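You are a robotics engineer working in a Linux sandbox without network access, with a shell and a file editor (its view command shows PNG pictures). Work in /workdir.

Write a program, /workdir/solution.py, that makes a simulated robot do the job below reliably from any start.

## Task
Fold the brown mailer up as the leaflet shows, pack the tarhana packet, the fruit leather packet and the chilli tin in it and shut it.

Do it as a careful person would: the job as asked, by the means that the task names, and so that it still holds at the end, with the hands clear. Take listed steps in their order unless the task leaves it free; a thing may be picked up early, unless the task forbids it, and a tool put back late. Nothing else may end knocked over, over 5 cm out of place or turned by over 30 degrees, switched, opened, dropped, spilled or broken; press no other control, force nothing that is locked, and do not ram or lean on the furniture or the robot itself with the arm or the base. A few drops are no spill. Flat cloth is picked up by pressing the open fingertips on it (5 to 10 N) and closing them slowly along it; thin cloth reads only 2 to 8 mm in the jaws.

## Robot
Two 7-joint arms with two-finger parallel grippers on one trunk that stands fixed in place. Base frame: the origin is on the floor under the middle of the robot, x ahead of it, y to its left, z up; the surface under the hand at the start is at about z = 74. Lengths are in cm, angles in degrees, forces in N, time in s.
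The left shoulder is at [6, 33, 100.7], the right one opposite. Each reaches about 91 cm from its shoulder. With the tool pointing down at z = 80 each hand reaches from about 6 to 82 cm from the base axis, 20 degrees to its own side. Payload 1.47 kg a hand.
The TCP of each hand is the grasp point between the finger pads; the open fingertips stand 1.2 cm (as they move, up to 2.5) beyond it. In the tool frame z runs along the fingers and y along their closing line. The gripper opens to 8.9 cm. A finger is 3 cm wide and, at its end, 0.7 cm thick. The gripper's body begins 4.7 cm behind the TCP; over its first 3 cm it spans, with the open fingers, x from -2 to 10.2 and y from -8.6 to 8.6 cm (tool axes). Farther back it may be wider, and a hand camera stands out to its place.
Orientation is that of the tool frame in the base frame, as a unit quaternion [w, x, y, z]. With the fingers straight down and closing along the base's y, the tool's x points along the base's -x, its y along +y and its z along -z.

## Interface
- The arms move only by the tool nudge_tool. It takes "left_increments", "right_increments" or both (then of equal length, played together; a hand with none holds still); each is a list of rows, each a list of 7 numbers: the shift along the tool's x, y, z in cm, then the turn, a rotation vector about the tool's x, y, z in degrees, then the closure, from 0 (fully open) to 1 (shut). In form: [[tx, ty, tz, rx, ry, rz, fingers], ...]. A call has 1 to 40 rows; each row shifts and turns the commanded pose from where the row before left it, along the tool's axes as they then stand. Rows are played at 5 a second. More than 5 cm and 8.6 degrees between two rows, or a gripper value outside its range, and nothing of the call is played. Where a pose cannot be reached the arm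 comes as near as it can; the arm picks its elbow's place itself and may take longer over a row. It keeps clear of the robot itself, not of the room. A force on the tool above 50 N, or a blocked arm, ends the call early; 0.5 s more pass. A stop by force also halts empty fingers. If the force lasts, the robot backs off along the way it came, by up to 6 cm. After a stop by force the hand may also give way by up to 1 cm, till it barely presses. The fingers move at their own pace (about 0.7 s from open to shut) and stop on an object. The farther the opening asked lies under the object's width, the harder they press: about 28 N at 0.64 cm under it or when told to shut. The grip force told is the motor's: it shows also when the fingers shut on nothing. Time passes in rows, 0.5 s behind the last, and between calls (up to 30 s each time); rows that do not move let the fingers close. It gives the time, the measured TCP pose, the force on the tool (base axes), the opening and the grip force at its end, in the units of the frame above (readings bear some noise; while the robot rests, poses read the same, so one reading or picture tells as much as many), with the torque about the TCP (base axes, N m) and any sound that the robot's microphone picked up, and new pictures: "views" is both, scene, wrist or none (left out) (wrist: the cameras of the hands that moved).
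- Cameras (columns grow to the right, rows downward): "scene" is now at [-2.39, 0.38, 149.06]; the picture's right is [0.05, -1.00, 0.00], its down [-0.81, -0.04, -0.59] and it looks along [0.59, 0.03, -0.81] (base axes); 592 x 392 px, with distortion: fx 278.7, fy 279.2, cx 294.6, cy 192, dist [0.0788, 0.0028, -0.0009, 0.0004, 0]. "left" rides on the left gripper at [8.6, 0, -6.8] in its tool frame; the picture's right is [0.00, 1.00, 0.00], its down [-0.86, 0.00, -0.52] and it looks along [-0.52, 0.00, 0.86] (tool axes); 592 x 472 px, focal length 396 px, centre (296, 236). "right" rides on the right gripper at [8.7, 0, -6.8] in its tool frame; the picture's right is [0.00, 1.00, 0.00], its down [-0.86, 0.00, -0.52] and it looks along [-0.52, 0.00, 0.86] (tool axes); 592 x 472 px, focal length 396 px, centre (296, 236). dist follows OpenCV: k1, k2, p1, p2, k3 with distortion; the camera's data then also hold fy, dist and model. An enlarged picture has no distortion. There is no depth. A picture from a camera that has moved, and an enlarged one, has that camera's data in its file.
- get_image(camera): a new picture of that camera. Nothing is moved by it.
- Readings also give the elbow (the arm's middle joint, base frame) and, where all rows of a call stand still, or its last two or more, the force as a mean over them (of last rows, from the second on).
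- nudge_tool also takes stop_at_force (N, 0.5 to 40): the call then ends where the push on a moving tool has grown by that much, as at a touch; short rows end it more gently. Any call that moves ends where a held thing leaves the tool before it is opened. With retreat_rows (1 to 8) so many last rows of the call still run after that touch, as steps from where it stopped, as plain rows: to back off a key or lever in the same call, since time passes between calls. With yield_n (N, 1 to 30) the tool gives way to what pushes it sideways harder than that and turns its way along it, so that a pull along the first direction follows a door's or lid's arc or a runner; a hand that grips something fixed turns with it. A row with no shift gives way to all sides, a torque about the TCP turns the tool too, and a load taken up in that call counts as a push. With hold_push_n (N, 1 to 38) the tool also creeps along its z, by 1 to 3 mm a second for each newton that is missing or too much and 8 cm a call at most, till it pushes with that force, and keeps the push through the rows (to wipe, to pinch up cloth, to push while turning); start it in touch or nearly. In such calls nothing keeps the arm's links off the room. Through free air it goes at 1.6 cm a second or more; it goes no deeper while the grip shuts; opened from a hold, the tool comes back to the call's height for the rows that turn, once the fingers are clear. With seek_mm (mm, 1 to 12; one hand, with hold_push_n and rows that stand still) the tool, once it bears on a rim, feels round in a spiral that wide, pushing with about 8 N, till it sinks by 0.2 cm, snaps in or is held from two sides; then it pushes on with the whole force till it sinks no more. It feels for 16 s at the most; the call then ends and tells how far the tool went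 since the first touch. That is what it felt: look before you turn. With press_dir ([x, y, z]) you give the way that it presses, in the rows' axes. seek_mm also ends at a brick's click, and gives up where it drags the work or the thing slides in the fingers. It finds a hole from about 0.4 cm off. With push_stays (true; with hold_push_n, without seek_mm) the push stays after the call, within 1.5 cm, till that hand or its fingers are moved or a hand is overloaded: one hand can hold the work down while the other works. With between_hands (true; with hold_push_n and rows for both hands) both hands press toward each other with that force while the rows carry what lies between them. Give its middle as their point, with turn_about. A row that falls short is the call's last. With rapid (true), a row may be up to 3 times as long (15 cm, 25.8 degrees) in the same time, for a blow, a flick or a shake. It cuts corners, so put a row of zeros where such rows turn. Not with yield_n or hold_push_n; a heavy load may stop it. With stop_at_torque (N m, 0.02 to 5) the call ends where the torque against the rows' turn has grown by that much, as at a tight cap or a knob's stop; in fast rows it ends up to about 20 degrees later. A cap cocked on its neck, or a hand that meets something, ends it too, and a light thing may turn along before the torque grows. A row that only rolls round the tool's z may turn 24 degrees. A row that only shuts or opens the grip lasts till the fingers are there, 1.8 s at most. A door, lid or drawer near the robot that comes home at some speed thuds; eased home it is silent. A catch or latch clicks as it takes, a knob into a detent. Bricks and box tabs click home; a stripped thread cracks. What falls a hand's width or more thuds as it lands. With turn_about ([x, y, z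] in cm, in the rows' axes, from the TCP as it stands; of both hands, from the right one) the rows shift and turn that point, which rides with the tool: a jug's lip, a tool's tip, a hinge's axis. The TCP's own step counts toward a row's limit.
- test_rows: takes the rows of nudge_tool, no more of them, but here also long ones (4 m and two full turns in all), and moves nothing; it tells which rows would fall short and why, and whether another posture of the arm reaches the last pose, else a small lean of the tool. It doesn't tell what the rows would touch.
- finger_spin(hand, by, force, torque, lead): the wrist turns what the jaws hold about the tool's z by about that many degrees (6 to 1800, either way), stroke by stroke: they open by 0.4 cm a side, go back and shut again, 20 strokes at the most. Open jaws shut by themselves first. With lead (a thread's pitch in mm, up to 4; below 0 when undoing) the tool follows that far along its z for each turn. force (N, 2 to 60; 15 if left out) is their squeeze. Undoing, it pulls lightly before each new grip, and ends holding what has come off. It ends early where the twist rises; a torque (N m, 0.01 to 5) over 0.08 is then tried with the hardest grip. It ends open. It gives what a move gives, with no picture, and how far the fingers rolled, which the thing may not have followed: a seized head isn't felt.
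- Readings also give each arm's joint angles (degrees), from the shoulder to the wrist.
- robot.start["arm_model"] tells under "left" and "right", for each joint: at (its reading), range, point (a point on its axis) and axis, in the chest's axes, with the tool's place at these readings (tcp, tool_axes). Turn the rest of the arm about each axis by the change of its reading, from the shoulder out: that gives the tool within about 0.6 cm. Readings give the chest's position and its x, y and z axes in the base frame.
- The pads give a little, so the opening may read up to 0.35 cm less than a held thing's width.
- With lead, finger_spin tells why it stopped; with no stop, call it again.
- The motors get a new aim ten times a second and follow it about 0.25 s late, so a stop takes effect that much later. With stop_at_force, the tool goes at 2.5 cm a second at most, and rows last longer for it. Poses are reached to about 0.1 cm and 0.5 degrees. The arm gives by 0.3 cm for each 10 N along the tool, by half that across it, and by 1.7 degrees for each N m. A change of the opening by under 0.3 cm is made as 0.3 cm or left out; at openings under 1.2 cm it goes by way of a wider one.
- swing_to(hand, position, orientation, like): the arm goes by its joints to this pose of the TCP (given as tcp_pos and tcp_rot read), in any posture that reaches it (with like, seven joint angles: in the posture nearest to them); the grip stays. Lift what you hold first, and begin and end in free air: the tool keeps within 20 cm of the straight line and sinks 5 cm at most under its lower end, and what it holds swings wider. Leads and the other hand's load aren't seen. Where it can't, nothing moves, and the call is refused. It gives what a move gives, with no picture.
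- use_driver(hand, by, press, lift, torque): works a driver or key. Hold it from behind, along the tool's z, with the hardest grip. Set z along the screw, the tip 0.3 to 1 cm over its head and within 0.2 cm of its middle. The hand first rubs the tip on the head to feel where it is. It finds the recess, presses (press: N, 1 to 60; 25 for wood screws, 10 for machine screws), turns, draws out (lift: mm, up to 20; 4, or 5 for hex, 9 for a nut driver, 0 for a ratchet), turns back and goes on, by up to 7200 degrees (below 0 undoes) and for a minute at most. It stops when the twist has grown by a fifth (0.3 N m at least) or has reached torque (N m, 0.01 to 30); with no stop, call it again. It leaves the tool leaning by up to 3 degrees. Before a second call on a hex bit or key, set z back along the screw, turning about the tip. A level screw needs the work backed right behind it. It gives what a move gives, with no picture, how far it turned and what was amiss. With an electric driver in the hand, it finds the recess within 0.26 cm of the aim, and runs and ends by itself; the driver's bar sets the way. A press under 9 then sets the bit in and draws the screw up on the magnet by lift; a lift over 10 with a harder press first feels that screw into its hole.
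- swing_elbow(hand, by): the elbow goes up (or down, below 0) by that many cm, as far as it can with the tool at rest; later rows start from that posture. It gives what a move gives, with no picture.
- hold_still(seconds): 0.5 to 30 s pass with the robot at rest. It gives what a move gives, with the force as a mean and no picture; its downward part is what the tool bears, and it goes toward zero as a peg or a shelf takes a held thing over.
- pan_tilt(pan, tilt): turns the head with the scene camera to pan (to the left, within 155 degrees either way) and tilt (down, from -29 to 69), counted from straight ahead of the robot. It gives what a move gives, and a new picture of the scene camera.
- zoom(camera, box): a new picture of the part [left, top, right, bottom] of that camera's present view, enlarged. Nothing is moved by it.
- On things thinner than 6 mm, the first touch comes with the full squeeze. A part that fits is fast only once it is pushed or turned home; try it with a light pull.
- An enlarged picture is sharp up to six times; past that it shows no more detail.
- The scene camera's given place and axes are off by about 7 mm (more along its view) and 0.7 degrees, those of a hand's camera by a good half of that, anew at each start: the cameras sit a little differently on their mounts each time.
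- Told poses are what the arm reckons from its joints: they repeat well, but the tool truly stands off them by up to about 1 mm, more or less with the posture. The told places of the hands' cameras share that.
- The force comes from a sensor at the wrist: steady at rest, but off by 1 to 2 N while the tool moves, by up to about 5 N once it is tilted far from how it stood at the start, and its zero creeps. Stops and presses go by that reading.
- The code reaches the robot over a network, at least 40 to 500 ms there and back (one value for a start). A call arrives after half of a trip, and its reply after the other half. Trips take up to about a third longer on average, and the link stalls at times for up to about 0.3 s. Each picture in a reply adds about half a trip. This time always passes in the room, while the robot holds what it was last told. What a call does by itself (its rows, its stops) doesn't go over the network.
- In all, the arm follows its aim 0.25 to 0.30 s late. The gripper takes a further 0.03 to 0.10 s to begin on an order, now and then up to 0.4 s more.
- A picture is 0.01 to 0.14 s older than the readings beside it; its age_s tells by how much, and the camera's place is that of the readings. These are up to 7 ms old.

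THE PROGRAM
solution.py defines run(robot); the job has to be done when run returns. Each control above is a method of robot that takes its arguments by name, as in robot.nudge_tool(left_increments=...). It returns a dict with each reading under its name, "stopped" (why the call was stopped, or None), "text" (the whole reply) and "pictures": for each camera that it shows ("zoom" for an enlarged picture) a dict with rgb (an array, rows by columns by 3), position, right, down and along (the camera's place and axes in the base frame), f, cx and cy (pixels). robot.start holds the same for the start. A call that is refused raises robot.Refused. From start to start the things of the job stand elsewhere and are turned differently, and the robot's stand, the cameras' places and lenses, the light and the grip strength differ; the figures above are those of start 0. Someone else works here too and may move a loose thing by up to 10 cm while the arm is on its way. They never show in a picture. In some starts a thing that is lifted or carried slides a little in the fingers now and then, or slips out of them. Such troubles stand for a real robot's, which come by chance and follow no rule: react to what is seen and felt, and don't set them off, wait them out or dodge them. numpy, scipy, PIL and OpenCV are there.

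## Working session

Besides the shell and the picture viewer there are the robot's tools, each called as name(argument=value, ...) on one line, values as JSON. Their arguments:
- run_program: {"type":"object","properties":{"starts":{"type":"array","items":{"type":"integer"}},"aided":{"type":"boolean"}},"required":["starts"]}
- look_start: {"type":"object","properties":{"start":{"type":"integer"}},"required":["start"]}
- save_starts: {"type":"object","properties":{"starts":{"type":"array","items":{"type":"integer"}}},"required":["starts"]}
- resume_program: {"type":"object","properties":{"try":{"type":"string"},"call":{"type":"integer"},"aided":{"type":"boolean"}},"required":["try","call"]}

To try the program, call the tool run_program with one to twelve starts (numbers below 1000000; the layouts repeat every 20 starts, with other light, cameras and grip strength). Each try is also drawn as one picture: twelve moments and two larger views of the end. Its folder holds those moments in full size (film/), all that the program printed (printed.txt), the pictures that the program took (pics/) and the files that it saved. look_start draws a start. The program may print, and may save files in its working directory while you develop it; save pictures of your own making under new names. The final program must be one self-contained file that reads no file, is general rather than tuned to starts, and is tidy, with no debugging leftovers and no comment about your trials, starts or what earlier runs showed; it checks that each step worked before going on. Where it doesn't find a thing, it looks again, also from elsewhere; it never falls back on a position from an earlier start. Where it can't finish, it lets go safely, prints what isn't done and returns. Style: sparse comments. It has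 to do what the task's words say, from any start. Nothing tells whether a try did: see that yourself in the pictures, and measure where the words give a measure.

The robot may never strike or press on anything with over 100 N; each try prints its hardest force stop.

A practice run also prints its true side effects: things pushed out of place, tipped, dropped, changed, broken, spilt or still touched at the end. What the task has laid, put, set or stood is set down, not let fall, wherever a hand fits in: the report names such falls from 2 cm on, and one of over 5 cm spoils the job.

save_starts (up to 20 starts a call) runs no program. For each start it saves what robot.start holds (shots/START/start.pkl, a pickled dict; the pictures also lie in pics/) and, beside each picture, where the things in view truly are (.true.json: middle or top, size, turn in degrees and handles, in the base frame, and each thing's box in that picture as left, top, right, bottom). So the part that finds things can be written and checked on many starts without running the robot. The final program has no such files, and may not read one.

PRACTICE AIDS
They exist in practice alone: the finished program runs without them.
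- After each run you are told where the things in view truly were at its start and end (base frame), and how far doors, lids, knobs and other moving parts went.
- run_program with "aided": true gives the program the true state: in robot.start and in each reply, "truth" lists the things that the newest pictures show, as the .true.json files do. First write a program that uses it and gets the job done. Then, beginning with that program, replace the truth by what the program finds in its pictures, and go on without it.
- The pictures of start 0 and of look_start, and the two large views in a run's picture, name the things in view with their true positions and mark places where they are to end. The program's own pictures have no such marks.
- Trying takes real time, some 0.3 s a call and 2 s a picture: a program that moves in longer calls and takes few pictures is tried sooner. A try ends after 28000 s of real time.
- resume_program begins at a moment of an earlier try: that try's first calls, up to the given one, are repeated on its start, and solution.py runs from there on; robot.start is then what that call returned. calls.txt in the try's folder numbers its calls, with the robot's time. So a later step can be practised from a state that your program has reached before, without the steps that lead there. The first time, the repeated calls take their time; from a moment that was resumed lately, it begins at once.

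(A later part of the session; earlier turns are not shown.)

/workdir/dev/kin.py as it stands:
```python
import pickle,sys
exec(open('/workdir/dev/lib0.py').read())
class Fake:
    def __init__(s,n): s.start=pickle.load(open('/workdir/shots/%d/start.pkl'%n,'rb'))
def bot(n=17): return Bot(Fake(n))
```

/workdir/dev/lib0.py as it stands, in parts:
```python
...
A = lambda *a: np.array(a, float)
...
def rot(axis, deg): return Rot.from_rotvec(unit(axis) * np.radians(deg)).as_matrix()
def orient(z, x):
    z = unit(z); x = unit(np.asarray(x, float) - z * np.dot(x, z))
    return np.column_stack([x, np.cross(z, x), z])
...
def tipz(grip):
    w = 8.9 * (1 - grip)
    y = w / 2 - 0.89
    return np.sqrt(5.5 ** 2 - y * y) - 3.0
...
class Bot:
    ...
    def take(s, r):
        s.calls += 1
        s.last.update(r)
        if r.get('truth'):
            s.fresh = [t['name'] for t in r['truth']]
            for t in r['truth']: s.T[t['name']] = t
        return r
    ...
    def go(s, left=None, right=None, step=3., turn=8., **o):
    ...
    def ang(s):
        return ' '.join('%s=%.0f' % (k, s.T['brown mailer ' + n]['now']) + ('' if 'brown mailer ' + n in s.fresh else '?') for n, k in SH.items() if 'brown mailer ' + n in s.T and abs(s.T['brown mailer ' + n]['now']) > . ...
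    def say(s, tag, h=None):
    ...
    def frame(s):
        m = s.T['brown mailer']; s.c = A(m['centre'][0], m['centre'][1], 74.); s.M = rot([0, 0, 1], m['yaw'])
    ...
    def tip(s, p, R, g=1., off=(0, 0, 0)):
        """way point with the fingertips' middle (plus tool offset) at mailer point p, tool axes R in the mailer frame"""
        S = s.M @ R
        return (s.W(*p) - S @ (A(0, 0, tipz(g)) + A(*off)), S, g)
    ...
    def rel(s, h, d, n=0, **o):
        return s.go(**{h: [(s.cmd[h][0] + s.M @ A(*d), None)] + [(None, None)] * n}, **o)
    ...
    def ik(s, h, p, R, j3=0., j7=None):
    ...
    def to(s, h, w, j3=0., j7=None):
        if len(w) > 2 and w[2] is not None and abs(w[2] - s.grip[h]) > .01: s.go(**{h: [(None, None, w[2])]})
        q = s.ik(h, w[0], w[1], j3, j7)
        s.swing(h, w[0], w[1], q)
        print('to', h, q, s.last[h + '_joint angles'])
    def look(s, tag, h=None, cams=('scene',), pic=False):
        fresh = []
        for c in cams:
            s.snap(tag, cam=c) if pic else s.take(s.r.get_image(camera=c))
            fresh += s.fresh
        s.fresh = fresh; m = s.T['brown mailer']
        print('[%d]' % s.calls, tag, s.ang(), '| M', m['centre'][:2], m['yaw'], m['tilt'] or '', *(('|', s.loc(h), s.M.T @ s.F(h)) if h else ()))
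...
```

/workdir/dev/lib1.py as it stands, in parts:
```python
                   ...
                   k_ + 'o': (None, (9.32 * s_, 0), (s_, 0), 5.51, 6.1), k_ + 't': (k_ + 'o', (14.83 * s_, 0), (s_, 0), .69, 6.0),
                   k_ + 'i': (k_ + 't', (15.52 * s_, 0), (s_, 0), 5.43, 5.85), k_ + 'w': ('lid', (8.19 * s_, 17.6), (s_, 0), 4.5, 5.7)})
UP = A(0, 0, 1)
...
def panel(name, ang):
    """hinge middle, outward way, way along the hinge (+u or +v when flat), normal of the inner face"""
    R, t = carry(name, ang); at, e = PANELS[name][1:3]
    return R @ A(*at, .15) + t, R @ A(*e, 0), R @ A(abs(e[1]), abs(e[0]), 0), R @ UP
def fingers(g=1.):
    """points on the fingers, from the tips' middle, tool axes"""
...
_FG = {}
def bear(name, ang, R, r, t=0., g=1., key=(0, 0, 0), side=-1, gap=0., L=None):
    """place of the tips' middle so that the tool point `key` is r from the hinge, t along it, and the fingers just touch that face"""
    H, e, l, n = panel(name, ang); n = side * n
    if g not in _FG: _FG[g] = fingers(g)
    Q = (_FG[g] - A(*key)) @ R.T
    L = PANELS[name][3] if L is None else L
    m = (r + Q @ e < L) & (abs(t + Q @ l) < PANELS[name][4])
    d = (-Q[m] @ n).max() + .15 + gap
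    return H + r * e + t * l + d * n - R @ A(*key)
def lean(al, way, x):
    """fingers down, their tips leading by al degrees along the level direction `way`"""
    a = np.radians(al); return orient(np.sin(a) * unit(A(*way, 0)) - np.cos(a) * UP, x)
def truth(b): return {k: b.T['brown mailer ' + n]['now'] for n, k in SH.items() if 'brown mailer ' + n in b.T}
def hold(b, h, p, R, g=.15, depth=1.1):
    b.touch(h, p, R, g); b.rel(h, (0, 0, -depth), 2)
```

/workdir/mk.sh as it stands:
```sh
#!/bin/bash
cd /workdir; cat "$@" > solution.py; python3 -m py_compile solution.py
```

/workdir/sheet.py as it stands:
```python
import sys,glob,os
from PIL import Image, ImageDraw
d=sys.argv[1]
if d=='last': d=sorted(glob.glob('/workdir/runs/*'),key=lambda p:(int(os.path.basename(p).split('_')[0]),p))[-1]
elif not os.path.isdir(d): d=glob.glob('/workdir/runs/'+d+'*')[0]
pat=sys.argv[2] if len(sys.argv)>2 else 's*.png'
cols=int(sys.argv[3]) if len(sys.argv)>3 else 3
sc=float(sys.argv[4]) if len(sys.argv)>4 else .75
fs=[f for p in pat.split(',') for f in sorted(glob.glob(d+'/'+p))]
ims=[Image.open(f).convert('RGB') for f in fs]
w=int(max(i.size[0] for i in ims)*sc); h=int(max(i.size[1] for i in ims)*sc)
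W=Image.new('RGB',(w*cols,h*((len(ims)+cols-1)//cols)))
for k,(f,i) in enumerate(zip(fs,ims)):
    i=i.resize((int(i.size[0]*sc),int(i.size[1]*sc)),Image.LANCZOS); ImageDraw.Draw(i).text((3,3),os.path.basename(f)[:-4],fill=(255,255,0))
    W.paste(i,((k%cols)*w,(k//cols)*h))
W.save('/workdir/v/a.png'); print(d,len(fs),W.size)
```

View /workdir/v/a.png

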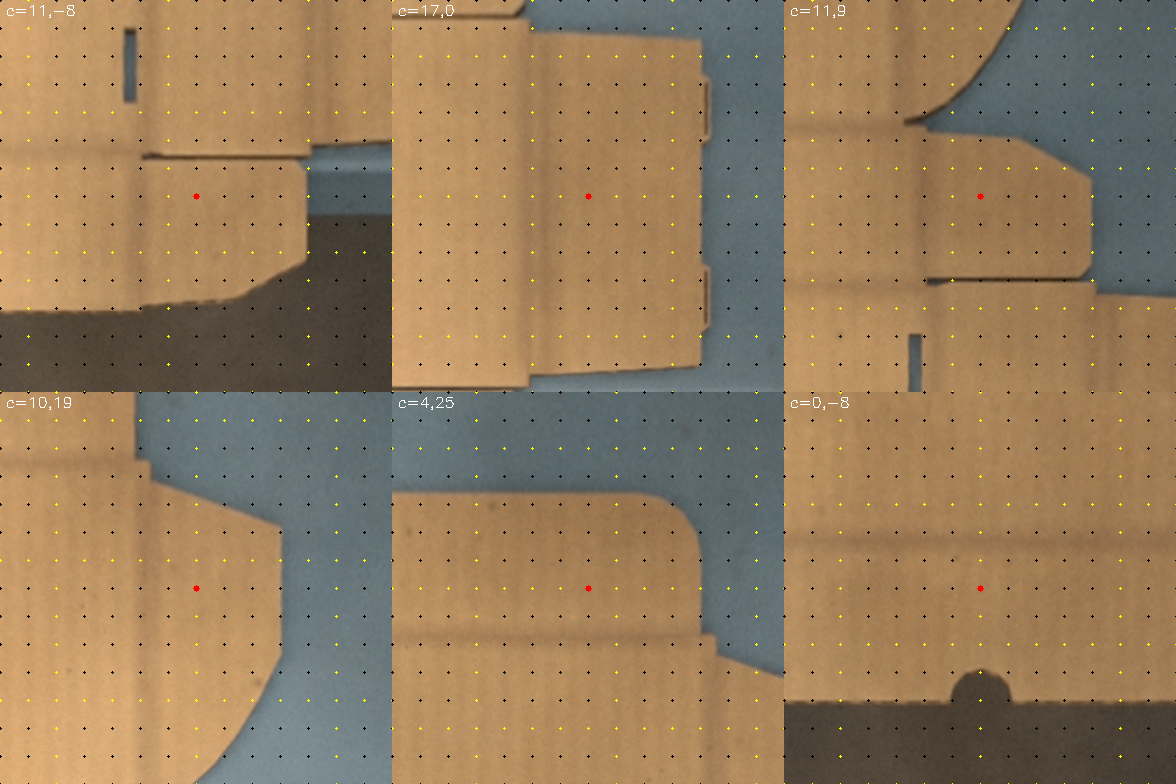

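```bash
cd /workdir && python3 - <<'EOF'
exec(open('/workdir/dev/kin.py').read()); exec(open('/workdir/dev/lib1.py').read())
np.set_printoptions(precision=0)
b=bot(); b.M=rot([0,0,1],-90)
for xc in (42,59):
  b.c=A(xc,0,74)
  for h,s in (('right',1),('left',-1)):
    for name,p,R in (('side40 away',(20*s,0,0),lean(40,(-s,0),[0,1,0])),('side40 tow',(20*s,0,0),lean(40,(-s,0),[0,-1,0])),('top40 tow',(5*s,0,6),lean(40,(-s,0),[0,-1,0])),('vert tow',(9*s,0,2),lean(0,(-s,0),[0,-1,0])),
       ('ear55 away',(13*s,8,3),lean(55,(-s,0),[0,1,0])),('hook',(11*s,7,12),rot([1,0,0],45)@lean(40,(-s,0),[0,1,0])),('wing',(11*s,18,0),lean(40,(-s,0),[0,1,0])),('pinch',(4*s,-7,3),lean(15,(0,1),[s,0,0]))):
        w=b.tip(p,R)
        print(xc,h[0],name,*[b.ik(h,w[0],w[1],j) for j in ((0,) if 'tow' not in name else (-25,0,25))])
EOF
```

```text
42 r side40 away [  1.  14.   0. 144.  67.  44. -58.]
42 r side40 tow [ 26.  15. -25. 144.  71.  50. 120.] [  1.  14.   0. 144.  67.  44. 122.] [-24.  15.  25. 145.  62.  39. 125.]
42 r top40 tow [ 50.   8. -25. 141.  77.  40. 140.] [   9.   29.    0.  123. -113.  -44.  -48.] [  1.   8.  25. 142.  72.  34. 142.]
42 r vert tow [  59.   13.  -25.  136.   11.   32. -154.] [  34.   12.    0.  137.    0.   31. -146.] [   8.   13.   25.  136.  -11.   32. -139.]
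42 r ear55 away [  2.  26.   0. 127.  74.  58. -58.]
42 r hook [  2.  17.   0. 154. -53. -52.  41.]
42 r wing [ 10.  38.   0. 106.  60.  47. -37.]
42 r pinch [ 47.   4.   0. 149. -33.  20. 167.]
42 l side40 away [  1.  14.   0. 144.  67.  44. -58.]
42 l side40 tow [ 26.  15. -25. 144.  71.  50. 120.] [  1.  14.   0. 144.  67.  44. 122.] [-24.  15.  25. 145.  62.  39. 125.]
42 l top40 tow [ 50.   8. -25. 141.  77.  40. 140.] [   9.   29.    0.  123. -113.  -44.  -48.] [  1.   8.  25. 142.  72.  34. 142.]
42 l vert tow [  59.   13.  -25.  136.   11.   32. -154.] [  34.   12.    0.  137.    0.   31. -146.] [   8.   13.   25.  136.  -11.   32. -139.]
42 l ear55 away [  2.  26.   0. 127.  74.  58. -58.]
42 l hook [  2.  17.   0. 154. -53. -52.  41.]
42 l wing [ 10.  38.   0. 106.  60.  47. -37.]
42 l pinch [ 47.   4.   0. 149. -33.  20. 167.]
59 r side40 away [ -1.  35.   0. 109.  55.  52. -42.]
59 r side40 tow [ 21.  39. -25. 108.  68.  62. 132.] [ -1.  35.   0. 109.  55.  52. 138.] [-23.  38.  25. 111.  39.  42. 147.]
59 r top40 tow [ 37.  33. -25. 106.  70.  56. 148.] [ 16.  31.   0. 107.  58.  47. 152.] [ -6.  33.  25. 109.  44.  38. 160.]
59 r vert tow [  46.   37.  -25.  100.   21.   47. -169.] [  24.   34.    0.  101.    0.   45. -156.] [   3.   37.   25.  100.  -20.   47. -143.]
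59 r ear55 away [  1.  50.   0.  86.  64.  65. -40.]
59 r hook [  14.   22.    0.  117.  108.   32. -100.]
59 r wing [  5.  74.   0.  41.  44.  68. -13.]
59 r pinch [ 34.  22.   0. 124. -21.  23. 143.]
59 l side40 away [ -1.  35.   0. 109.  55.  52. -42.]
59 l side40 tow [ 21.  39. -25. 108.  68.  62. 132.] [ -1.  35.   0. 109.  55.  52. 138.] [-23.  38.  25. 111.  39.  42. 147.]
59 l top40 tow [ 37.  33. -25. 106.  70.  56. 148.] [ 16.  31.   0. 107.  58.  47. 152.] [ -6.  33.  25. 109.  44.  38. 160.]
59 l vert tow [  46.   37.  -25.  100.   21.   47. -169.] [  24.   34.    0.  101.    0.   45. -156.] [   3.   37.   25.  100.  -21.   47. -143.]
59 l ear55 away [  1.  50.   0.  86.  64.  65. -40.]
59 l hook [  14.   22.    0.  117.  108.   32. -100.]
59 l wing [  5.  74.   0.  41.  44.  67. -13.]
59 l pinch [ 34.  22.   0. 124. -21.  23. 143.]
```

```bash
cd /workdir && cat > dev/steps.py <<'EOF'
OTHER = {'left': 'right', 'right': 'left'}; SIDE = {'left': -1, 'right': 1}
def clos(o): return 1 - o / 8.9
def front(b):
    Rh = lean(40,(1,0),[-1,0,0]); Rs = lean(35,(0,1),[0,1,0])
    def at(a,**k): return b.tip(bear('F',{'F':a},Rs,4.2,3.5,key=(1.55,0,0),**k),Rs)
    p0=bear('F',{'F':0},Rs,4.2,3.5,key=(1.55,0,0))-Rs[:,0]*.9
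    b.to('left',b.tip((-8,6,14),Rh,0))
    b.to('right',b.tip(p0-Rs[:,2]*10,Rs))
    hold(b,'left',(0,6.5,1.1),Rh,0)
    b.go(right=[b.tip(p0,Rs)],step=1)
    b.go(right=[at(-4)]+[at(x) for x in np.arange(0,146,5)],step=.6); b.take(b.r.hold_still(seconds=8)); b.look('front held','right')
    b.go(right=[at(x) for x in np.arange(140,59,-10)]+[b.tip((6,-12,10),Rs),b.tip((20,-10,14),Rs)],step=2)
    b.go(left=[b.tip((-2,6.5,4),Rh,0),b.tip((-10,4,14),Rh,0)]); b.look('front free'); b.frame()
def pinch_front(b,h,a,u):
    H,e,l,n=panel('F',{'F':a}); R=orient(-e,[SIDE[h],0,0]); p=H+3.0*e+u*l
    b.to(h,b.tip(p+e*6,R,clos(3.5)))
    b.go(**{h:[b.tip(p+e*1.0,R,clos(3.5))]},step=2)
    b.go(**{h:[b.tip(p,R,1)]+[(None,None)]*4})
    return p,R
def back(b,xc):
    a=truth(b)['F']; o=5; g=clos(o)
    R0=lean(40,(-1,0),[0,1,0]); key=(0,o/2*np.sign(R0[:,1]@A(1,0,0)),0)
    p,R=pinch_front(b,'left',a,-4); b.look('pinched','left'); print(b.last['left_opening'])
    b.c=A(xc,b.c[1],74)
    b.to('right',b.tip((22,18.5,6),R0,g,key))
    b.go(left=[b.tip(p+A(0,0,7),rot([1,0,0],15)@R)],step=2); b.look('lifted','left',pic=True)
    b.go(right=[b.tip((16,18.5,.6),R0,g,key),b.tip((11,18.5,.6),R0,g,key)],step=1.5); b.look('inserted','right',pic=True)
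    b.go(left=[b.tip(p,R)],step=2); b.look('lowered','left',pic=True)
    b.go(left=[b.tip(p+A(0,0,1),R,clos(3.5)),(None,None),(None,None),b.tip(p+A(0,-2,8),R,clos(3.5))]); b.look('released','right',pic=True); b.frame()
    Rh=lean(35,(1,0),[-1,0,0])
    b.go(left=[b.tip((-3,-1,9),Rh,1)]); hold(b,'left',(-3,-1,1.1),Rh,1)
    def at(a,R):
        H,e,l,n=panel('B',{'B':a}); Q=(fingers(g)-A(*key))@R.T; Q=Q[(fingers(g)[:,1]*key[1]>0)&(Q[:,0]+11<12.8)]
        return b.tip(H+12.3*e+11*l-n*((Q@n).max()+.15),R,g,key)
    Ra=lambda a: rot([1,0,0],min(a*.6,45))@R0
    for a0,a1 in ((10,30),(35,60),(65,100)):
        b.go(right=[at(x,Ra(x)) for x in np.arange(a0,a1+1,5)]+[(None,None)]*2,step=1.2); b.look('back%d'%a1,'right',pic=True)
    b.go(right=[at(x,Ra(x)) for x in np.arange(100,49,-5)],step=1.5); b.look('back eased','right',pic=True)
    b.go(left=[b.tip((-4,-1,8),Rh,1),b.tip((-15,-1,8),Rh,0)]); hold(b,'left',(-13.5,0,1.1),Rh,0)
    for a0,a1 in ((55,120),(125,150)):
        b.go(right=[at(x,Ra(x)) for x in np.arange(a0,a1+1,5)]+[(None,None)]*2,step=1.2); b.look('back%d'%a1,'right',pic=True)
    b.take(b.r.hold_still(seconds=8))
    b.go(right=[at(x,Ra(x)) for x in np.arange(150,59,-5)],step=1.5)
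    b.rel('right',(8,0,3)); b.go(left=[b.tip((-14,0,4),Rh,0),b.tip((-20,0,12),Rh,0)]); b.look('back free',pic=True); b.frame()
EOF
cat > dev/e9.py <<'EOF'
def run(robot):
    b = Bot(robot); b.frame()
    front(b); back(b,44)
EOF
sed -i "s/^        print('to', h, q, s.last\[h + '_joint angles'\])/        if q is None or np.abs(q[6]) > 160: print('to', h, q, s.last[h + '_joint angles'])/" dev/lib0.py
./mk.sh dev/lib0.py dev/lib1.py dev/steps.py dev/e9.py
```

```text
(no output)
```

resume_program(try="018_start17", call=8, aided=true)

```text
start 17: the program ran to its end; ended at 125 s after 53 calls; force stops 0; side effects: none; picture: runs/021_start17/film.png
truly, at the start (base frame, cm): brown mailer middle [48.2, -0.2, 74.1], turned -83.0 degrees; tarhana packet middle [72.9, 29.4, 75.4], turned 54.0 degrees; brown mailer inside top [48.6, -0.2, 74.3], turned -83.0 degrees; fruit leather packet middle [57.0, 27.2, 75.0], turned -46.0 degrees; chilli tin middle [43.9, -41.4, 75.5], turned -164.0 degrees; brown mailer right front ear middle [41.0, -12.9, 74.1], turned to -0.0 degrees (shut 90.0, open 0.0); brown mailer right inner wall middle [50.5, -18.3, 74.1], turned to 0.0 degrees (shut 90.0, open 0.0); brown mailer right wall top middle [50.1, -15.3, 74.1], turned to 0.0 degrees (shut 90.0, open 0.0); brown mailer right outer wall middle [49.7, -12.2, 74.1], turned to 0.0 degrees (shut 90.0, open 0.0); brown mailer left inner wall middle [45.9, 17.9, 74.1], turned to 0.0 degrees (shut 90.0, open 0.0); brown mailer left wall top middle [46.3, 14.9, 74.1], turned to 0.0 degrees (shut 90.0, open 0.0); brown mailer left outer wall middle [46.7, 11.8, 74.1], turned to 0.0 degrees (shut 90.0, open 0.0); brown mailer left front ear middle [38.0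, 10.3, 74.1], turned to -0.0 degrees (shut 90.0, open 0.0); brown mailer front wall middle [39.4, -1.3, 74.1], turned to 0.0 degrees (shut 90.0, open 0.0); brown mailer left back ear middle [55.5, 12.5, 74.1], turned to 0.0 degrees (shut 90.0, open 0.0); brown mailer right back ear middle [58.4, -10.7, 74.1], turned to 0.0 degrees (shut 90.0, open 0.0)
truly, at the end (base frame, cm): brown mailer middle [44.4, 0.6, 74.2], turned -85.0 degrees; tarhana packet middle [72.9, 29.4, 75.4], turned 54.0 degrees; brown mailer inside top [44.8, 0.6, 74.3], turned -85.0 degrees; fruit leather packet middle [57.0, 27.2, 75.0], turned -46.0 degrees; chilli tin middle [43.9, -41.4, 75.5], turned -164.0 degrees; brown mailer left inner wall middle [42.9, 18.8, 74.2], turned to 0.1 degrees (shut 90.0, open 0.0); brown mailer left wall top middle [43.2, 15.8, 74.2], turned to 0.5 degrees (shut 90.0, open 0.0); brown mailer left front ear middle [36.8, 11.8, 76.7], turned to -1.2 degrees (shut 90.0, open 0.0); brown mailer left outer wall middle [43.4, 12.7, 74.1], turned to -0.0 degrees (shut 90.0, open 0.0); brown mailer right back ear middle [54.1, -10.4, 74.2], turned to 0.0 degrees (shut 90.0, open 0.0); brown mailer left back ear middle [52.2, 13.0, 74.2], turned to 0.2 degrees (shut 90.0, open 0.0); brown mailer right lid wing middle [63.0, -8.1, 74.2], turned to 0.0 degrees (shut 90.0, open 0.0); brown mailer right inner wall middle [45.9, -17.5, 74.2], turned to -0.0 degrees (shut 90.0, open 0.0); brown mailer right wall top middle [45.6, -14.5, 74.2], turned to -0.0 degrees (shut 90.0, open 0.0); brown mailer right outer wall middle [45.4, -11.4, 74.2], turned to 0.1 degrees (shut 90.0, open 0.0); brown mailer right front ear middle [38.7, -11.6, 76.7], turned to -1.2 degrees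 (shut 90.0, open 0.0)
truly, parts that move: brown mailer right front ear turns from 90 (shut) to 0 (open) degrees: -0 at the start, -4.1 to -0 on the way, -1.2 at the end; brown mailer right inner wall turns from 90 (shut) to 0 (open) degrees: 0 at the start, 0 to 0 on the way, -0 at the end; brown mailer right wall top turns from 90 (shut) to 0 (open) degrees: 0 at the start, 0 to 0 on the way, -0 at the end; brown mailer right outer wall turns from 90 (shut) to 0 (open) degrees: 0 at the start, 0 to 0.8 on the way, 0.1 at the end; brown mailer left inner wall turns from 90 (shut) to 0 (open) degrees: 0 at the start, 0 to 0.1 on the way, 0.1 at the end; brown mailer left wall top turns from 90 (shut) to 0 (open) degrees: 0 at the start, 0 to 0.5 on the way, 0.5 at the end; brown mailer left outer wall turns from 90 (shut) to 0 (open) degrees: 0 at the start, -0.1 to 1.4 on the way, -0 at the end; brown mailer left front ear turns from 90 (shut) to 0 (open) degrees: -0 at the start, -4.1 to -0 on the way, -1.2 at the end
[10] front held F=137 lfe=-4 rfe=-4? | M [39.8, -0.4] -90.0  | [ 3.44 -4.12  2.27] [ 0.9 -3.1  5. ]
[13] front free F=80 lfe=-1 rfe=-1 | M [39.7, -0.3] -90.0 
[18] pinched F=80 lfe=-1 rfe=-1 | M [39.7, -0.3] -90.0  | [-3.98 -6.71  3.13] [-1.  -0.7  2.8]
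0.28
[22] lifted F=54 lfe=-1? rfe=-1 | M [44.7, -0.3] -90.0 12 | [-4.   -6.61 10.11] [-0.4 -0.1 -0.6]
[24] inserted F=54 lfe=-1? rfe=-1 | M [44.7, -0.1] -89.0 11 | [ 9.21 18.53  2.2 ] [ 1.4  0.5 -0.2]
[26] lowered F=85 lfe=-1 rfe=-1 lo=1 ro=1? rw=2 | M [44.0, -0.3] -89.0 5 | [-3.99 -6.66  3.12] [-1.7  0.4  0.7]
[28] released F=80 lfe=-1 rfe=-1 lo=1 ro=1 rw=2 | M [44.0, 0.3] -88.0 2 | [ 9.15 18.5   2.2 ] [ 0.6  0.4 -0.4]
[34] back30 F=80 lfe=-1 rfe=-1? lo=1 | M [44.4, 0.6] -85.0  | [ 9.15 17.49  5.6 ] [ 0.39 -0.21  0.2 ]
[36] back60 F=80 lfe=-1 rfe=-1 lo=1 | M [44.4, 0.6] -85.0  | [ 9.11 13.64 10.71] [0.31 0.29 0.  ]
[38] back100 F=80 lfe=-1 rfe=-1 lo=1 | M [44.4, 0.6] -85.0  | [ 9.2   5.37 13.81] [ 0.1 -0.1  0.2]
[40] back eased F=80 lfe=-1 rfe=-1? lo=1 | M [44.4, 0.6] -85.0  | [ 9.12 15.27  9.22] [0.21 0.19 0.2 ]
[46] back120 F=80 lfe=-1 rfe=-1 | M [44.4, 0.6] -85.0  | [ 9.25  0.68 12.96] [0.31 0.19 0.6 ]
[48] back150 F=80 lfe=-1 rfe=-1 | M [44.4, 0.6] -85.0  | [ 9.26 -4.83  8.75] [0.61 0.18 0.8 ]
[53] back free F=80? lfe=-1 rfe=-1 | M [44.4, 0.6] -85.0
```

```bash
cd /workdir && python3 sheet.py 021 's*.png' 4 .54 && ls runs/021*/ | head -30
```

```text
/workdir/runs/021_start17 11 (1276, 633)
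calls.txt
film
film.png
pics
printed.txt
s01_lifted.png
s02_inserted.png
s03_lowered.png
s04_released.png
s05_back30.png
s06_back60.png
s07_back100.png
s08_back eased.png
s09_back120.png
s10_back150.png
s11_back free.png
solution.py
```

View /workdir/v/a.png

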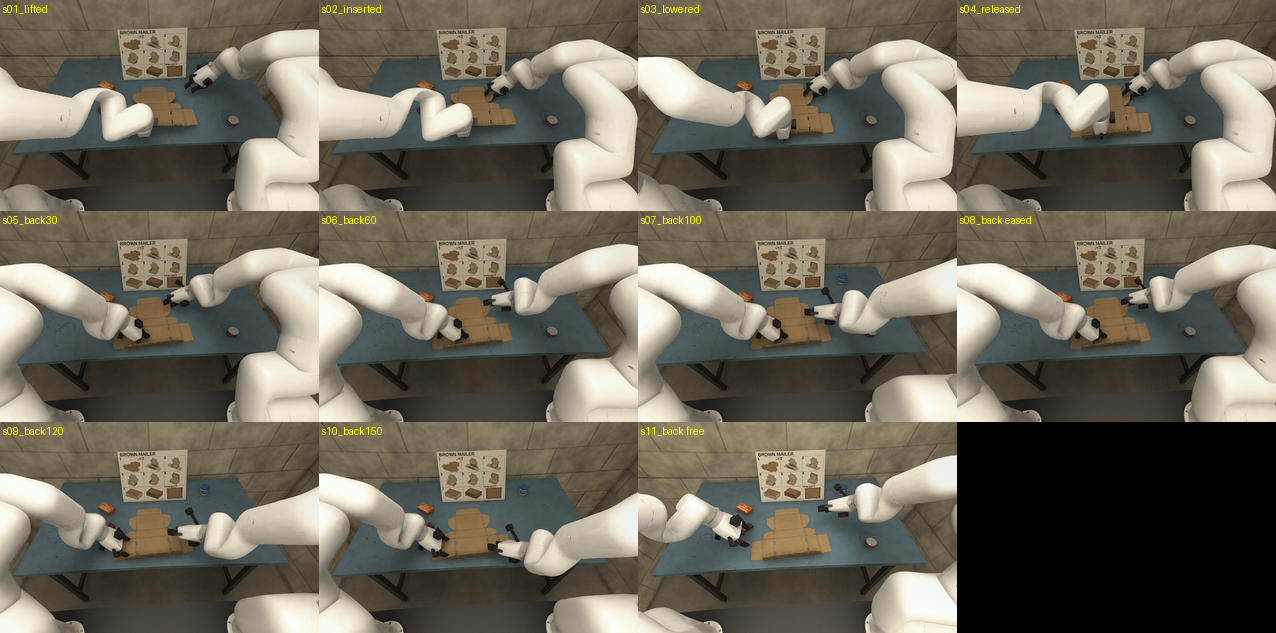

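```bash
cd /workdir
python3 - <<'EOF'
import re
s=open('/workdir/dev/lib1.py').read()
s=s.replace("side=-1, gap=0., L=None):","side=-1, gap=0., L=None, only=0):")
s=s.replace("    Q = (_FG[g] - A(*key)) @ R.T\n","    Q = (_FG[g][_FG[g][:, 1] * only >= 0] - A(*key)) @ R.T\n")
s=s.replace("5.43, 5.85)","5.43, 5.85)").replace("4.5, 5.7)","4.6, 5.7)")
open('/workdir/dev/lib1.py','w').write(s)
s=open('/workdir/dev/steps.py').read()
s=s[:s.index('def pinch_front')]+'''def pinch_front(b,h,a,to=None):
    s=SIDE[h]
    def at(a):
        H,e,l,n=panel('F',{'F':a}); return H+3.0*e+4.2*s*l, orient(-e-.33*s*l,[s,0,0]), e
    p,R,e=at(a)
    b.to(h,b.tip(p+e*6,R,clos(3.5)))
    b.go(**{h:[b.tip(p+e*1.0,R,clos(3.5))]},step=2)
    b.go(**{h:[b.tip(p,R,1)]+[(None,None)]*4})
    if to: p,R,e=at(to); b.go(**{h:[b.tip(p,R,1)]})
    return p,R
def unpinch(b,h,p,R,away=True):
    b.go(**{h:[b.tip(p+A(0,0,.6),R,clos(3))]+[(None,None)]*3+[b.tip(p+A(0,-.5,7),R,clos(3))]+([b.tip(p+A(14*SIDE[h],-1,12),R,clos(3))] if away else [])})
def back(b,xc):
    a=truth(b)['F']; o=5; g=clos(o)
    R0=lean(48,(-1,0),[0,1,0]); R1=lean(75,(-1,0),[0,1,0]); k=np.sign(R0[:,1]@A(1,0,0)); key=(0,o/2*k,0)
    p,R=pinch_front(b,'left',a)
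    b.c=A(xc,b.c[1],74)
    b.to('right',b.tip((22,18.5,6),R0,g,key))
    b.go(left=[b.tip(p+A(0,0,8.5),R)],step=2)
    b.go(right=[b.tip((16,18.5,.6),R0,g,key),b.tip((11,18.5,.6),R0,g,key),b.tip((10.3,18.3,3),R1,g,key)],step=1.5); b.look('inserted','right')
    b.go(left=[b.tip(p,R)],step=2); b.look('lowered','left')
    unpinch(b,'left',p,R,False); b.look('released','right',pic=True)
    Rh=lean(35,(1,0),[-1,0,0])
    b.go(left=[b.tip((-2,-.5,9),Rh,1)]); b.go(left=[b.tip((-2,-.5,3),Rh,1)]);b.go(left=[b.tip((-2,-.5,-.3),Rh,1)],step=.4); b.look('pressed','left')
    def at(a):
        R=rot([1,0,0],.75*(a-12))@R1
        return b.tip(bear('rw',{'B':a},R,2.1,.9,g,key,only=k),R,g)
    for a0,a1 in ((20,30),(35,60),(65,100)):
        b.go(right=[at(x) for x in np.arange(a0,a1+1,5)]+[(None,None)]*2,step=1.2); b.look('back%d'%a1,'right',pic=True)
    b.go(right=[at(x) for x in np.arange(100,49,-5)],step=1.5); b.look('back eased','right',pic=True)
    b.go(left=[b.tip((-4,-.5,8),Rh,1),b.tip((-15,0,8),Rh,0)]); hold(b,'left',(-13.5,0,1.1),Rh,0)
    for a0,a1 in ((55,120),(125,150)):
        b.go(right=[at(x) for x in np.arange(a0,a1+1,5)]+[(None,None)]*2,step=1.2); b.look('back%d'%a1,'right',pic=True)
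    b.take(b.r.hold_still(seconds=8))
    b.go(right=[at(x) for x in np.arange(150,69,-5)],step=1.5)
    b.rel('right',(8,0,0)); b.go(left=[b.tip((-14,0,4),Rh,0),b.tip((-20,0,12),Rh,0)]); b.look('back free',pic=True); b.frame()
def ears(b,h,ang,top=150):
    s=SIDE[h]; R=lean(55,(-s,0),[0,1,0])
    for w,f in (('fe',1),('be',-1)):
        n=h[0]+w
        def at(x,**k): return b.tip(bear(n,{**ang,n:x},R,4.3,0,1.,(1.3*f*np.clip((90-x)/20,-1,1),0,0),**k),R)
        p0=bear(n,ang,R,4.3,0,1.,(1.3*f,0,0),gap=1.)
        if f==1: b.to(h,b.tip(p0+A(7*s,0,5),R))
        b.go(**{h:[b.tip(p0+A(5*s,0,2),R),b.tip(p0,R)]},step=2.5)
        for a0,a1 in ((0,40),(50,top)):
            b.go(**{h:[at(x) for x in np.arange(a0,a1+1,10)]+[(None,None)]*2},step=1); b.look('%s%d'%(n,a1),h,pic=a1>50)
        b.take(b.r.hold_still(seconds=4))
        b.go(**{h:[at(x) for x in np.arange(top,69,-10)]},step=1.5); b.rel(h,(7*s,0,2)); b.look(n+' free')
def roll(b,h,p,Rp):
    s=SIDE[h]; H=OTHER[h]; c=h[0]; o=4.5; g=clos(o); t=-2.3
    R=lean(45,(-s,0),[0,-1,0]); k=np.sign(R[:,1]@A(s,0,0)); key=(0,o/2*k,0)
    an=lambda x,y,z:{c+'o':x,c+'t':y,c+'i':z}
    def at(*a): return b.tip(bear(c+'i',an(*a),R,3.8,t,g,key,only=k),R,g)
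    b.to(h,b.tip((25*s,t,8),R,g,key))
    b.go(**{H:[b.tip(p+A(0,0,3.5),Rp)]},step=2)
    b.go(**{h:[b.tip((24*s,t,.5),R,g,key),b.tip((19.3*s,t,.5),R,g,key)]},step=1.5); b.look('inserted',h,pic=True)
    b.go(**{H:[b.tip(p,Rp)]},step=1.5); b.look('lowered',h)
    for W in ([(x,0,0) for x in range(15,46,5)],[(x,0,0) for x in range(50,91,5)],[(90,x*.6,x*.4) for x in range(10,51,10)],[(90,x*.6,x*.4) for x in range(60,111,10)]):
        b.go(**{h:[at(*a) for a in W]+[(None,None)]*2},step=1); b.look('side%d'%sum(W[-1]),h,pic=True)
    b.go(**{h:[at(90,x*.6,x*.4) for x in range(100,49,-10)]+[at(x,30,15) for x in range(85,39,-5)]},step=1.5); b.rel(h,(4*s,0,4)); b.look('side free',pic=True)
def tuck_in(b,h):
    s=SIDE[h]; c=h[0]; t=-1.; R=lean(0,(-s,0),[0,-1,0]); k=np.sign(R[:,1]@A(s,0,0))
    an=lambda x,y,z:{c+'o':x,c+'t':y,c+'i':z}
    def at(*a): return b.tip(bear(c+'i',an(*a),R,4.0,t,1.),R)
    T=truth(b); y,z=T[c+'t'],T[c+'i']
    p0=bear(c+'i',an(T[c+'o']-10,y,z),R,4.0,t,1.)
    b.to(h,b.tip(p0+A(2*s,0,8),R)); b.go(**{h:[b.tip(p0,R)]},step=2)
    b.go(**{h:[at(x,y,z) for x in np.linspace(T[c+'o']-5,90,8)]+[at(90,y+(60-y)*f,z+(35-z)*f) for f in np.linspace(0,1,6)]+[(None,None)]*2},step=1); b.look('over',h,pic=True)
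    def two(a):
        H,e,l,n=panel(c+'i',an(90,min(90,a*.63),a-min(90,a*.63))); q=H+4.0*e-.15*n
        out=9.47+np.interp(a,[100,125],[1.2,.1]); o=out-s*q[0]
        return b.tip((s*(out-o/2),t,q[2]),R,clos(o))
    b.go(**{h:[b.tip(two_in(two(95),b,s,f),R,1-f*(1-two(95)[2])) for f in (.25,.5,.75,1)]+[(None,None)]*2},step=1); b.look('opened',h,pic=True)
    for W in ((100,110,120),(130,140,150),(160,170,178)):
        b.go(**{h:[two(a) for a in W]+[(None,None)]*3},step=.4); b.look('in%d'%W[-1],h,pic=True); print('   ',b.last[h+'_opening'],b.last[h+'_gripper_force'],b.last.get('sound'))
    w=two(178); r=b.go(**{h:[b.tip((8.98*s,t,1.7),R,clos(.3))]+[(None,None)]*4},step=.4); b.look('squeezed',h); print('   ',b.last[h+'_opening'],r['text'][-200:] if 'click' in r['text'] else '')
    b.go(**{h:[b.tip((8.98*s,t,2.2),R,clos(3))]+[(None,None)]*3+[b.tip((8.98*s,t,10),R,clos(3)),b.tip((18*s,t,14),R,clos(3))]}); b.look('done',pic=True)
def two_in(w,b,s,f):
    o=8.9*(1-w[2]); p=b.M.T@(w[0]+w[1][:,2]*tipz(w[2])-b.c)
    return p-A(s*o/2*(1-f),0,0)
'''
open('/workdir/dev/steps.py','w').write(s)
EOF
cat > dev/e9.py <<'EOF'
def run(robot):
    b = Bot(robot); b.look('start'); b.frame()
    back(b,44)
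EOF
./mk.sh dev/lib0.py dev/lib1.py dev/steps.py dev/e9.py; sed -n 19,23p runs/021*/calls.txt
```

```text
19 56.8 s nudge_tool
20 59.0 s nudge_tool
21 59.0 s get_image
22 60.2 s nudge_tool
23 63.0 s swing_to
```

resume_program(try="021_start17", call=21, aided=true)

```text
start 17: the program ran to its end; ended at 124 s after 39 calls; force stops 0; side effects: none; picture: runs/022_start17/film.png
truly, at the start (base frame, cm): brown mailer middle [48.2, -0.2, 74.1], turned -83.0 degrees; tarhana packet middle [72.9, 29.4, 75.4], turned 54.0 degrees; brown mailer inside top [48.6, -0.2, 74.3], turned -83.0 degrees; fruit leather packet middle [57.0, 27.2, 75.0], turned -46.0 degrees; chilli tin middle [43.9, -41.4, 75.5], turned -164.0 degrees; brown mailer right front ear middle [41.0, -12.9, 74.1], turned to -0.0 degrees (shut 90.0, open 0.0); brown mailer right inner wall middle [50.5, -18.3, 74.1], turned to 0.0 degrees (shut 90.0, open 0.0); brown mailer right wall top middle [50.1, -15.3, 74.1], turned to 0.0 degrees (shut 90.0, open 0.0); brown mailer right outer wall middle [49.7, -12.2, 74.1], turned to 0.0 degrees (shut 90.0, open 0.0); brown mailer left inner wall middle [45.9, 17.9, 74.1], turned to 0.0 degrees (shut 90.0, open 0.0); brown mailer left wall top middle [46.3, 14.9, 74.1], turned to 0.0 degrees (shut 90.0, open 0.0); brown mailer left outer wall middle [46.7, 11.8, 74.1], turned to 0.0 degrees (shut 90.0, open 0.0); brown mailer left front ear middle [38.0, 10.3, 74.1], turned to -0.0 degrees (shut 90.0, open 0.0); brown mailer front wall middle [39.4, -1.3, 74.1], turned to 0.0 degrees (shut 90.0, open 0.0); brown mailer left back ear middle [55.5, 12.5, 74.1], turned to 0.0 degrees (shut 90.0, open 0.0); brown mailer right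 back ear middle [58.4, -10.7, 74.1], turned to 0.0 degrees (shut 90.0, open 0.0)
truly, at the end (base frame, cm): brown mailer middle [43.8, -0.2, 74.2], turned -91.0 degrees; tarhana packet middle [72.9, 29.4, 75.4], turned 54.0 degrees; brown mailer inside top [44.2, -0.2, 74.3], turned -91.0 degrees; fruit leather packet middle [57.0, 27.2, 75.0], turned -46.0 degrees; chilli tin middle [43.9, -41.4, 75.5], turned -164.0 degrees; brown mailer right lid wing middle [52.5, -10.5, 85.5], turned to 1.2 degrees (shut 90.0, open 0.0); brown mailer left inner wall middle [44.1, 18.0, 74.2], turned to 0.1 degrees (shut 90.0, open 0.0); brown mailer right back ear middle [50.5, -12.0, 76.7], turned to -1.1 degrees (shut 90.0, open 0.0); brown mailer left lid wing middle [52.8, 9.9, 85.5], turned to 0.1 degrees (shut 90.0, open 0.0); brown mailer left wall top middle [44.0, 15.0, 74.2], turned to 0.6 degrees (shut 90.0, open 0.0); brown mailer left front ear middle [37.3, 11.6, 76.7], turned to -1.2 degrees (shut 90.0, open 0.0); brown mailer left outer wall middle [44.0, 11.9, 74.2], turned to -0.0 degrees (shut 90.0, open 0.0); brown mailer left back ear middle [51.4, 11.3, 76.5], turned to -14.8 degrees (shut 90.0, open 0.0); brown mailer right inner wall middle [43.6, -18.4, 74.2], turned to 0.0 degrees (shut 90.0, open 0.0); brown mailer right wall top middle [43.6, -15.4, 74.2], turned to -0.0 degrees (shut 90.0, open 0.0); brown mailer right outer wall middle [43.7, -12.3, 74.2], turned to 0.0 degrees (shut 90.0, open 0.0)
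truly, parts that move: brown mailer right front ear turns from 90 (shut) to 0 (open) degrees: -0 at the start, -4.1 to -0 on the way, -1.2 at the end; brown mailer right inner wall turns from 90 (shut) to 0 (open) degrees: 0 at the start, 0 to 0 on the way, 0 at the end; brown mailer right wall top turns from 90 (shut) to 0 (open) degrees: 0 at the start, 0 to 0 on the way, -0 at the end; brown mailer right outer wall turns from 90 (shut) to 0 (open) degrees: 0 at the start, 0 to 0.9 on the way, 0 at the end; brown mailer left inner wall turns from 90 (shut) to 0 (open) degrees: 0 at the start, 0 to 0.1 on the way, 0.1 at the end; brown mailer left wall top turns from 90 (shut) to 0 (open) degrees: 0 at the start, 0 to 0.6 on the way, 0.6 at the end; brown mailer left outer wall turns from 90 (shut) to 0 (open) degrees: 0 at the start, -0.1 to 1.8 on the way, -0 at the end; brown mailer left front ear turns from 90 (shut) to 0 (open) degrees: -0 at the start, -4.1 to -0 on the way, -1.2 at the end
[1] start F=80 lfe=-1 rfe=-1 | M [39.7, -0.3] -90.0 
[10] inserted F=70 lfe=-1 rfe=-1 rw=1 | M [43.9, -0.4] -90.0 10 | [ 9.5  18.24  5.46] [0.5 0.1 0.2]
[12] lowered F=89 B=1 lfe=-1? rfe=-1 lo=2 rw=2 | M [44.0, -0.5] -90.0 8 | [-4.19 -6.62  3.3 ] [ 0.4 -0.4  3.2]
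[14] released F=80 B=1 lfe=-1 rfe=-1? lo=1 ro=1 rw=2 | M [44.0, -0.4] -90.0 7 | [ 9.57 18.26  5.4 ] [0.3 0.1 0.2]
[18] pressed F=80 B=12 lid=5 lfe=-1 rfe=-1? lo=1 ro=1? rw=13 | M [44.2, -0.5] -90.0  | [-2.04 -0.36  1.12] [-6.7 -8.7 30.8]
[20] back30 F=80 B=20 lid=8 lfe=-1 rfe=-1? lo=1 ro=1? rw=14 | M [44.2, -0.5] -90.0  | [ 9.62 16.76  7.59] [ 0.3  1.9 -1.6]
[22] back60 F=80 B=52 lid=8 lfe=-1 rfe=-1? lo=1 ro=1? rw=13 | M [44.2, -0.5] -90.0  | [ 9.59 11.98 12.08] [ 1.1  1.1 -1.6]
[24] back100 F=80 B=93 lid=8 lfe=-1 rfe=-1? lo=1 ro=1? rw=12 | M [44.2, -0.5] -90.0  | [ 9.56  3.21 13.57] [0.7 1.3 1.2]
[26] back eased F=80 B=50 lid=2 lfe=-1 rfe=-1? lo=1 ro=1? rw=2 | M [44.2, -0.5] -90.0  | [ 9.55 13.82 10.86] [0.2 0.5 0.2]
[32] back120 F=80? B=48? lid=6 lfe=-1 rfe=-1 lbe=-15 lt=1 ro=1 rw=10 | M [43.8, -0.2] -91.0  | [ 9.6  -1.17 12.02] [0.4 1.9 0.3]
[34] back150 F=80? B=48? lid=6? lfe=-1 rfe=-1 lbe=-29 rbe=-6 lt=1 rw=10 | M [43.8, -0.2] -91.0  | [ 9.63 -6.19  7.15] [1.2 2.4 1.7]
[39] back free F=80? B=76? lid=1? lfe=-1 rfe=-1? lbe=-15 rbe=-1 lt=1 rw=1 | M [43.8, -0.2] -91.0
```

```bash
cd /workdir && python3 - <<'EOF'
s=open('/workdir/dev/steps.py').read()
s=s.replace("b.tip((-15,0,8),Rh,0)]); hold(b,'left',(-13.5,0,1.1),Rh,0)","b.tip((-15,-1.5,8),Rh,1)]); hold(b,'left',(-13.5,-1.5,1.1),Rh,1)")
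s=s.replace("b.go(left=[b.tip((-14,0,4),Rh,0),b.tip((-20,0,12),Rh,0)])","b.go(left=[b.tip((-14,-1.5,4),Rh,1),b.tip((-20,0,12),Rh,1)])")
s=s.replace("b.tip((-2,-.5,-.3),Rh,1)","b.tip((-2,-.5,.1),Rh,1)")
for t in ("; b.look('inserted','right')","; b.look('lowered','left')","; b.look('released','right',pic=True)","; b.look('pressed','left')","; b.look('back%d'%a1,'right',pic=True)","; b.look('back eased','right',pic=True)"): s=s.replace(t,'')
open('/workdir/dev/steps.py','w').write(s)
s=open('/workdir/dev/lib0.py').read()
s=s.replace("if 'brown mailer ' + n in s.T and abs(s.T['brown mailer ' + n]['now']) > .5)","if 'brown mailer ' + n in s.T and abs(s.T['brown mailer ' + n]['now']) > 2.5)")
open('/workdir/dev/lib0.py','w').write(s)
EOF
cat > dev/e9.py <<'EOF'
def run(robot):
    b = Bot(robot); b.look('start'); b.frame()
    back(b,44)
    ang={'F':85,'B':77}
    b.go(right=[b.tip((22,0,14),b.M.T@b.cmd['right'][1],.5)])
    p,R=pinch_front(b,'right',80,85); ears(b,'left',ang); unpinch(b,'right',p,R); b.look('left ears',pic=True); b.frame()
    p,R=pinch_front(b,'left',80,85); ears(b,'right',ang); b.look('right ears',pic=True)
EOF
./mk.sh dev/lib0.py dev/lib1.py dev/steps.py dev/e9.py
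```

```text
(no output)
```

resume_program(try="021_start17", call=21, aided=true)

```text
start 17: the program ran to its end; ended at 224 s after 82 calls; force stops 0; side effects: pc box front is still touched; picture: runs/023_start17/film.png
truly, at the start (base frame, cm): brown mailer middle [48.2, -0.2, 74.1], turned -83.0 degrees; tarhana packet middle [72.9, 29.4, 75.4], turned 54.0 degrees; brown mailer inside top [48.6, -0.2, 74.3], turned -83.0 degrees; fruit leather packet middle [57.0, 27.2, 75.0], turned -46.0 degrees; chilli tin middle [43.9, -41.4, 75.5], turned -164.0 degrees; brown mailer right front ear middle [41.0, -12.9, 74.1], turned to -0.0 degrees (shut 90.0, open 0.0); brown mailer right inner wall middle [50.5, -18.3, 74.1], turned to 0.0 degrees (shut 90.0, open 0.0); brown mailer right wall top middle [50.1, -15.3, 74.1], turned to 0.0 degrees (shut 90.0, open 0.0); brown mailer right outer wall middle [49.7, -12.2, 74.1], turned to 0.0 degrees (shut 90.0, open 0.0); brown mailer left inner wall middle [45.9, 17.9, 74.1], turned to 0.0 degrees (shut 90.0, open 0.0); brown mailer left wall top middle [46.3, 14.9, 74.1], turned to 0.0 degrees (shut 90.0, open 0.0); brown mailer left outer wall middle [46.7, 11.8, 74.1], turned to 0.0 degrees (shut 90.0, open 0.0); brown mailer left front ear middle [38.0, 10.3, 74.1], turned to -0.0 degrees (shut 90.0, open 0.0); brown mailer front wall middle [39.4, -1.3, 74.1], turned to 0.0 degrees (shut 90.0, open 0.0); brown mailer left back ear middle [55.5, 12.5, 74.1], turned to 0.0 degrees (shut 90.0, open 0.0); brown mailer right back ear middle [58.4, -10.7, 74.1], turned to 0.0 degrees (shut 90.0, open 0.0)
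truly, at the end (base frame, cm): brown mailer middle [44.2, 4.5, 74.1], turned -93.0 degrees; tarhana packet middle [72.9, 29.4, 75.4], turned 54.0 degrees; brown mailer inside top [44.6, 4.5, 74.3], turned -93.0 degrees; fruit leather packet middle [57.0, 27.2, 75.0], turned -46.0 degrees; chilli tin middle [43.9, -41.4, 75.5], turned -164.0 degrees; brown mailer front wall middle [37.8, 4.9, 76.9], turned to 84.6 degrees (shut 90.0, open 0.0); brown mailer left front ear middle [38.5, 16.6, 76.8], turned to 1.3 degrees (shut 90.0, open 0.0); brown mailer right inner wall middle [43.3, -13.7, 74.2], turned to 0.0 degrees (shut 90.0, open 0.0); brown mailer right wall top middle [43.4, -10.6, 74.2], turned to 0.0 degrees (shut 90.0, open 0.0); brown mailer right back ear middle [51.8, -7.6, 75.8], turned to -1.5 degrees (shut 90.0, open 0.0); brown mailer right outer wall middle [43.6, -7.5, 74.2], turned to 0.2 degrees (shut 90.0, open 0.0); brown mailer left outer wall middle [44.8, 16.6, 74.2], turned to 0.1 degrees (shut 90.0, open 0.0); brown mailer left wall top middle [45.0, 19.7, 74.2], turned to 0.6 degrees (shut 90.0, open 0.0); brown mailer right front ear middle [40.1, -4.3, 77.0], turned to 89.6 degrees (shut 90.0, open 0.0); brown mailer right lid wing middle [58.8, -6.5, 81.6], turned to 1.2 degrees (shut 90.0, open 0.0); brown mailer left inner wall middle [45.2, 22.7, 74.2], turned to 0.0 degrees (shut 90.0, open 0.0)
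truly, parts that move: brown mailer right front ear turns from 90 (shut) to 0 (open) degrees: -0 at the start, -1.2 to 154.8 on the way, 89.6 at the end; brown mailer right inner wall turns from 90 (shut) to 0 (open) degrees: 0 at the start, 0 to 0 on the way, 0 at the end; brown mailer right wall top turns from 90 (shut) to 0 (open) degrees: 0 at the start, 0 to 0 on the way, 0 at the end; brown mailer right outer wall turns from 90 (shut) to 0 (open) degrees: 0 at the start, 0 to 1 on the way, 0.2 at the end; brown mailer left inner wall turns from 90 (shut) to 0 (open) degrees: 0 at the start, 0 to 0 on the way, 0 at the end; brown mailer left wall top turns from 90 (shut) to 0 (open) degrees: 0 at the start, 0 to 0.7 on the way, 0.6 at the end; brown mailer left outer wall turns from 90 (shut) to 0 (open) degrees: 0 at the start, -0.1 to 1.4 on the way, 0.1 at the end; brown mailer left front ear turns from 90 (shut) to 0 (open) degrees: -0 at the start, -1.2 to 1.4 on the way, 1.3 at the end
[1] start F=80 | M [39.7, -0.3] -90.0 
[29] back free F=80? B=75? | M [43.6, -0.2] -92.0 
[39] lfe40 F=84 B=75? rfe=9 | M [45.4, 3.8] -100.0 1 | [-12.55  -5.35   3.11] [-1.34 -1.65 -0.5 ]
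[41] lfe150 F=83 B=72 rfe=29 | M [47.6, 0.4] -121.0 1 | [-5.61 -2.61  3.09] [-2.84 -1.9  -0.3 ]
[45] lfe free F=84 B=72? rfe=5 | M [44.8, 4.4] -97.0 
[48] lbe40 F=85 B=40 rfe=3 | M [44.3, 4.7] -95.0  | [-12.65   5.84   3.35] [-0.3  -0.11 -0.1 ]
[50] lbe150 F=85 B=40 | M [44.1, 4.9] -94.0  | [-5.37  3.1   3.35] [ 0.01 -0.2  -0.3 ]
[54] lbe free F=85 B=40? | M [44.1, 5.0] -93.0 
[56] left ears F=81 B=40 rfe=8 | M [44.1, 5.0] -93.0 
[66] rfe40 F=85 B=41 rfe=37 | M [44.4, 4.6] -92.0  | [12.73 -5.39  3.23] [ 1.35 -0.83 -0.1 ]
[68] rfe150 F=85 B=41 rfe=155 | M [44.3, 4.6] -93.0  | [ 5.59 -2.65  3.24] [0.87 0.55 0.3 ]
[72] rfe free F=85 B=41 rfe=90 | M [44.3, 4.6] -93.0 
[75] rbe40 F=85 B=39 rfe=90 | M [44.2, 4.6] -93.0  | [12.74  5.85  3.44] [ 0.4  -0.08  0.4 ]
[77] rbe150 F=85 B=40 rfe=90 | M [44.2, 4.6] -93.0  | [5.52 3.05 3.53] [ 0.33 -0.58  0.8 ]
[81] rbe free F=85 B=40 rfe=90 | M [44.2, 4.5] -93.0 
[82] right ears F=85 B=40 rfe=90 | M [44.2, 4.5] -93.0
```

```bash
cd /workdir && python3 sheet.py 023 'film/0[4-9]*,s*.png' 4 .54 && sed -n 48,62p runs/023*/calls.txt | tr '\n' ';'
```

```text
/workdir/runs/023_start17 13 (1380, 864)
48 121.3 s nudge_tool;49 123.2 s nudge_tool;50 123.3 s get_image;51 125.8 s nudge_tool;52 126.8 s nudge_tool;53 131.6 s swing_to;54 132.9 s nudge_tool;55 134.6 s nudge_tool;56 135.4 s nudge_tool;57 138.6 s swing_to;58 140.2 s nudge_tool;59 142.2 s nudge_tool;60 142.3 s get_image;61 145.9 s nudge_tool;62 146.0 s get_image;
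```

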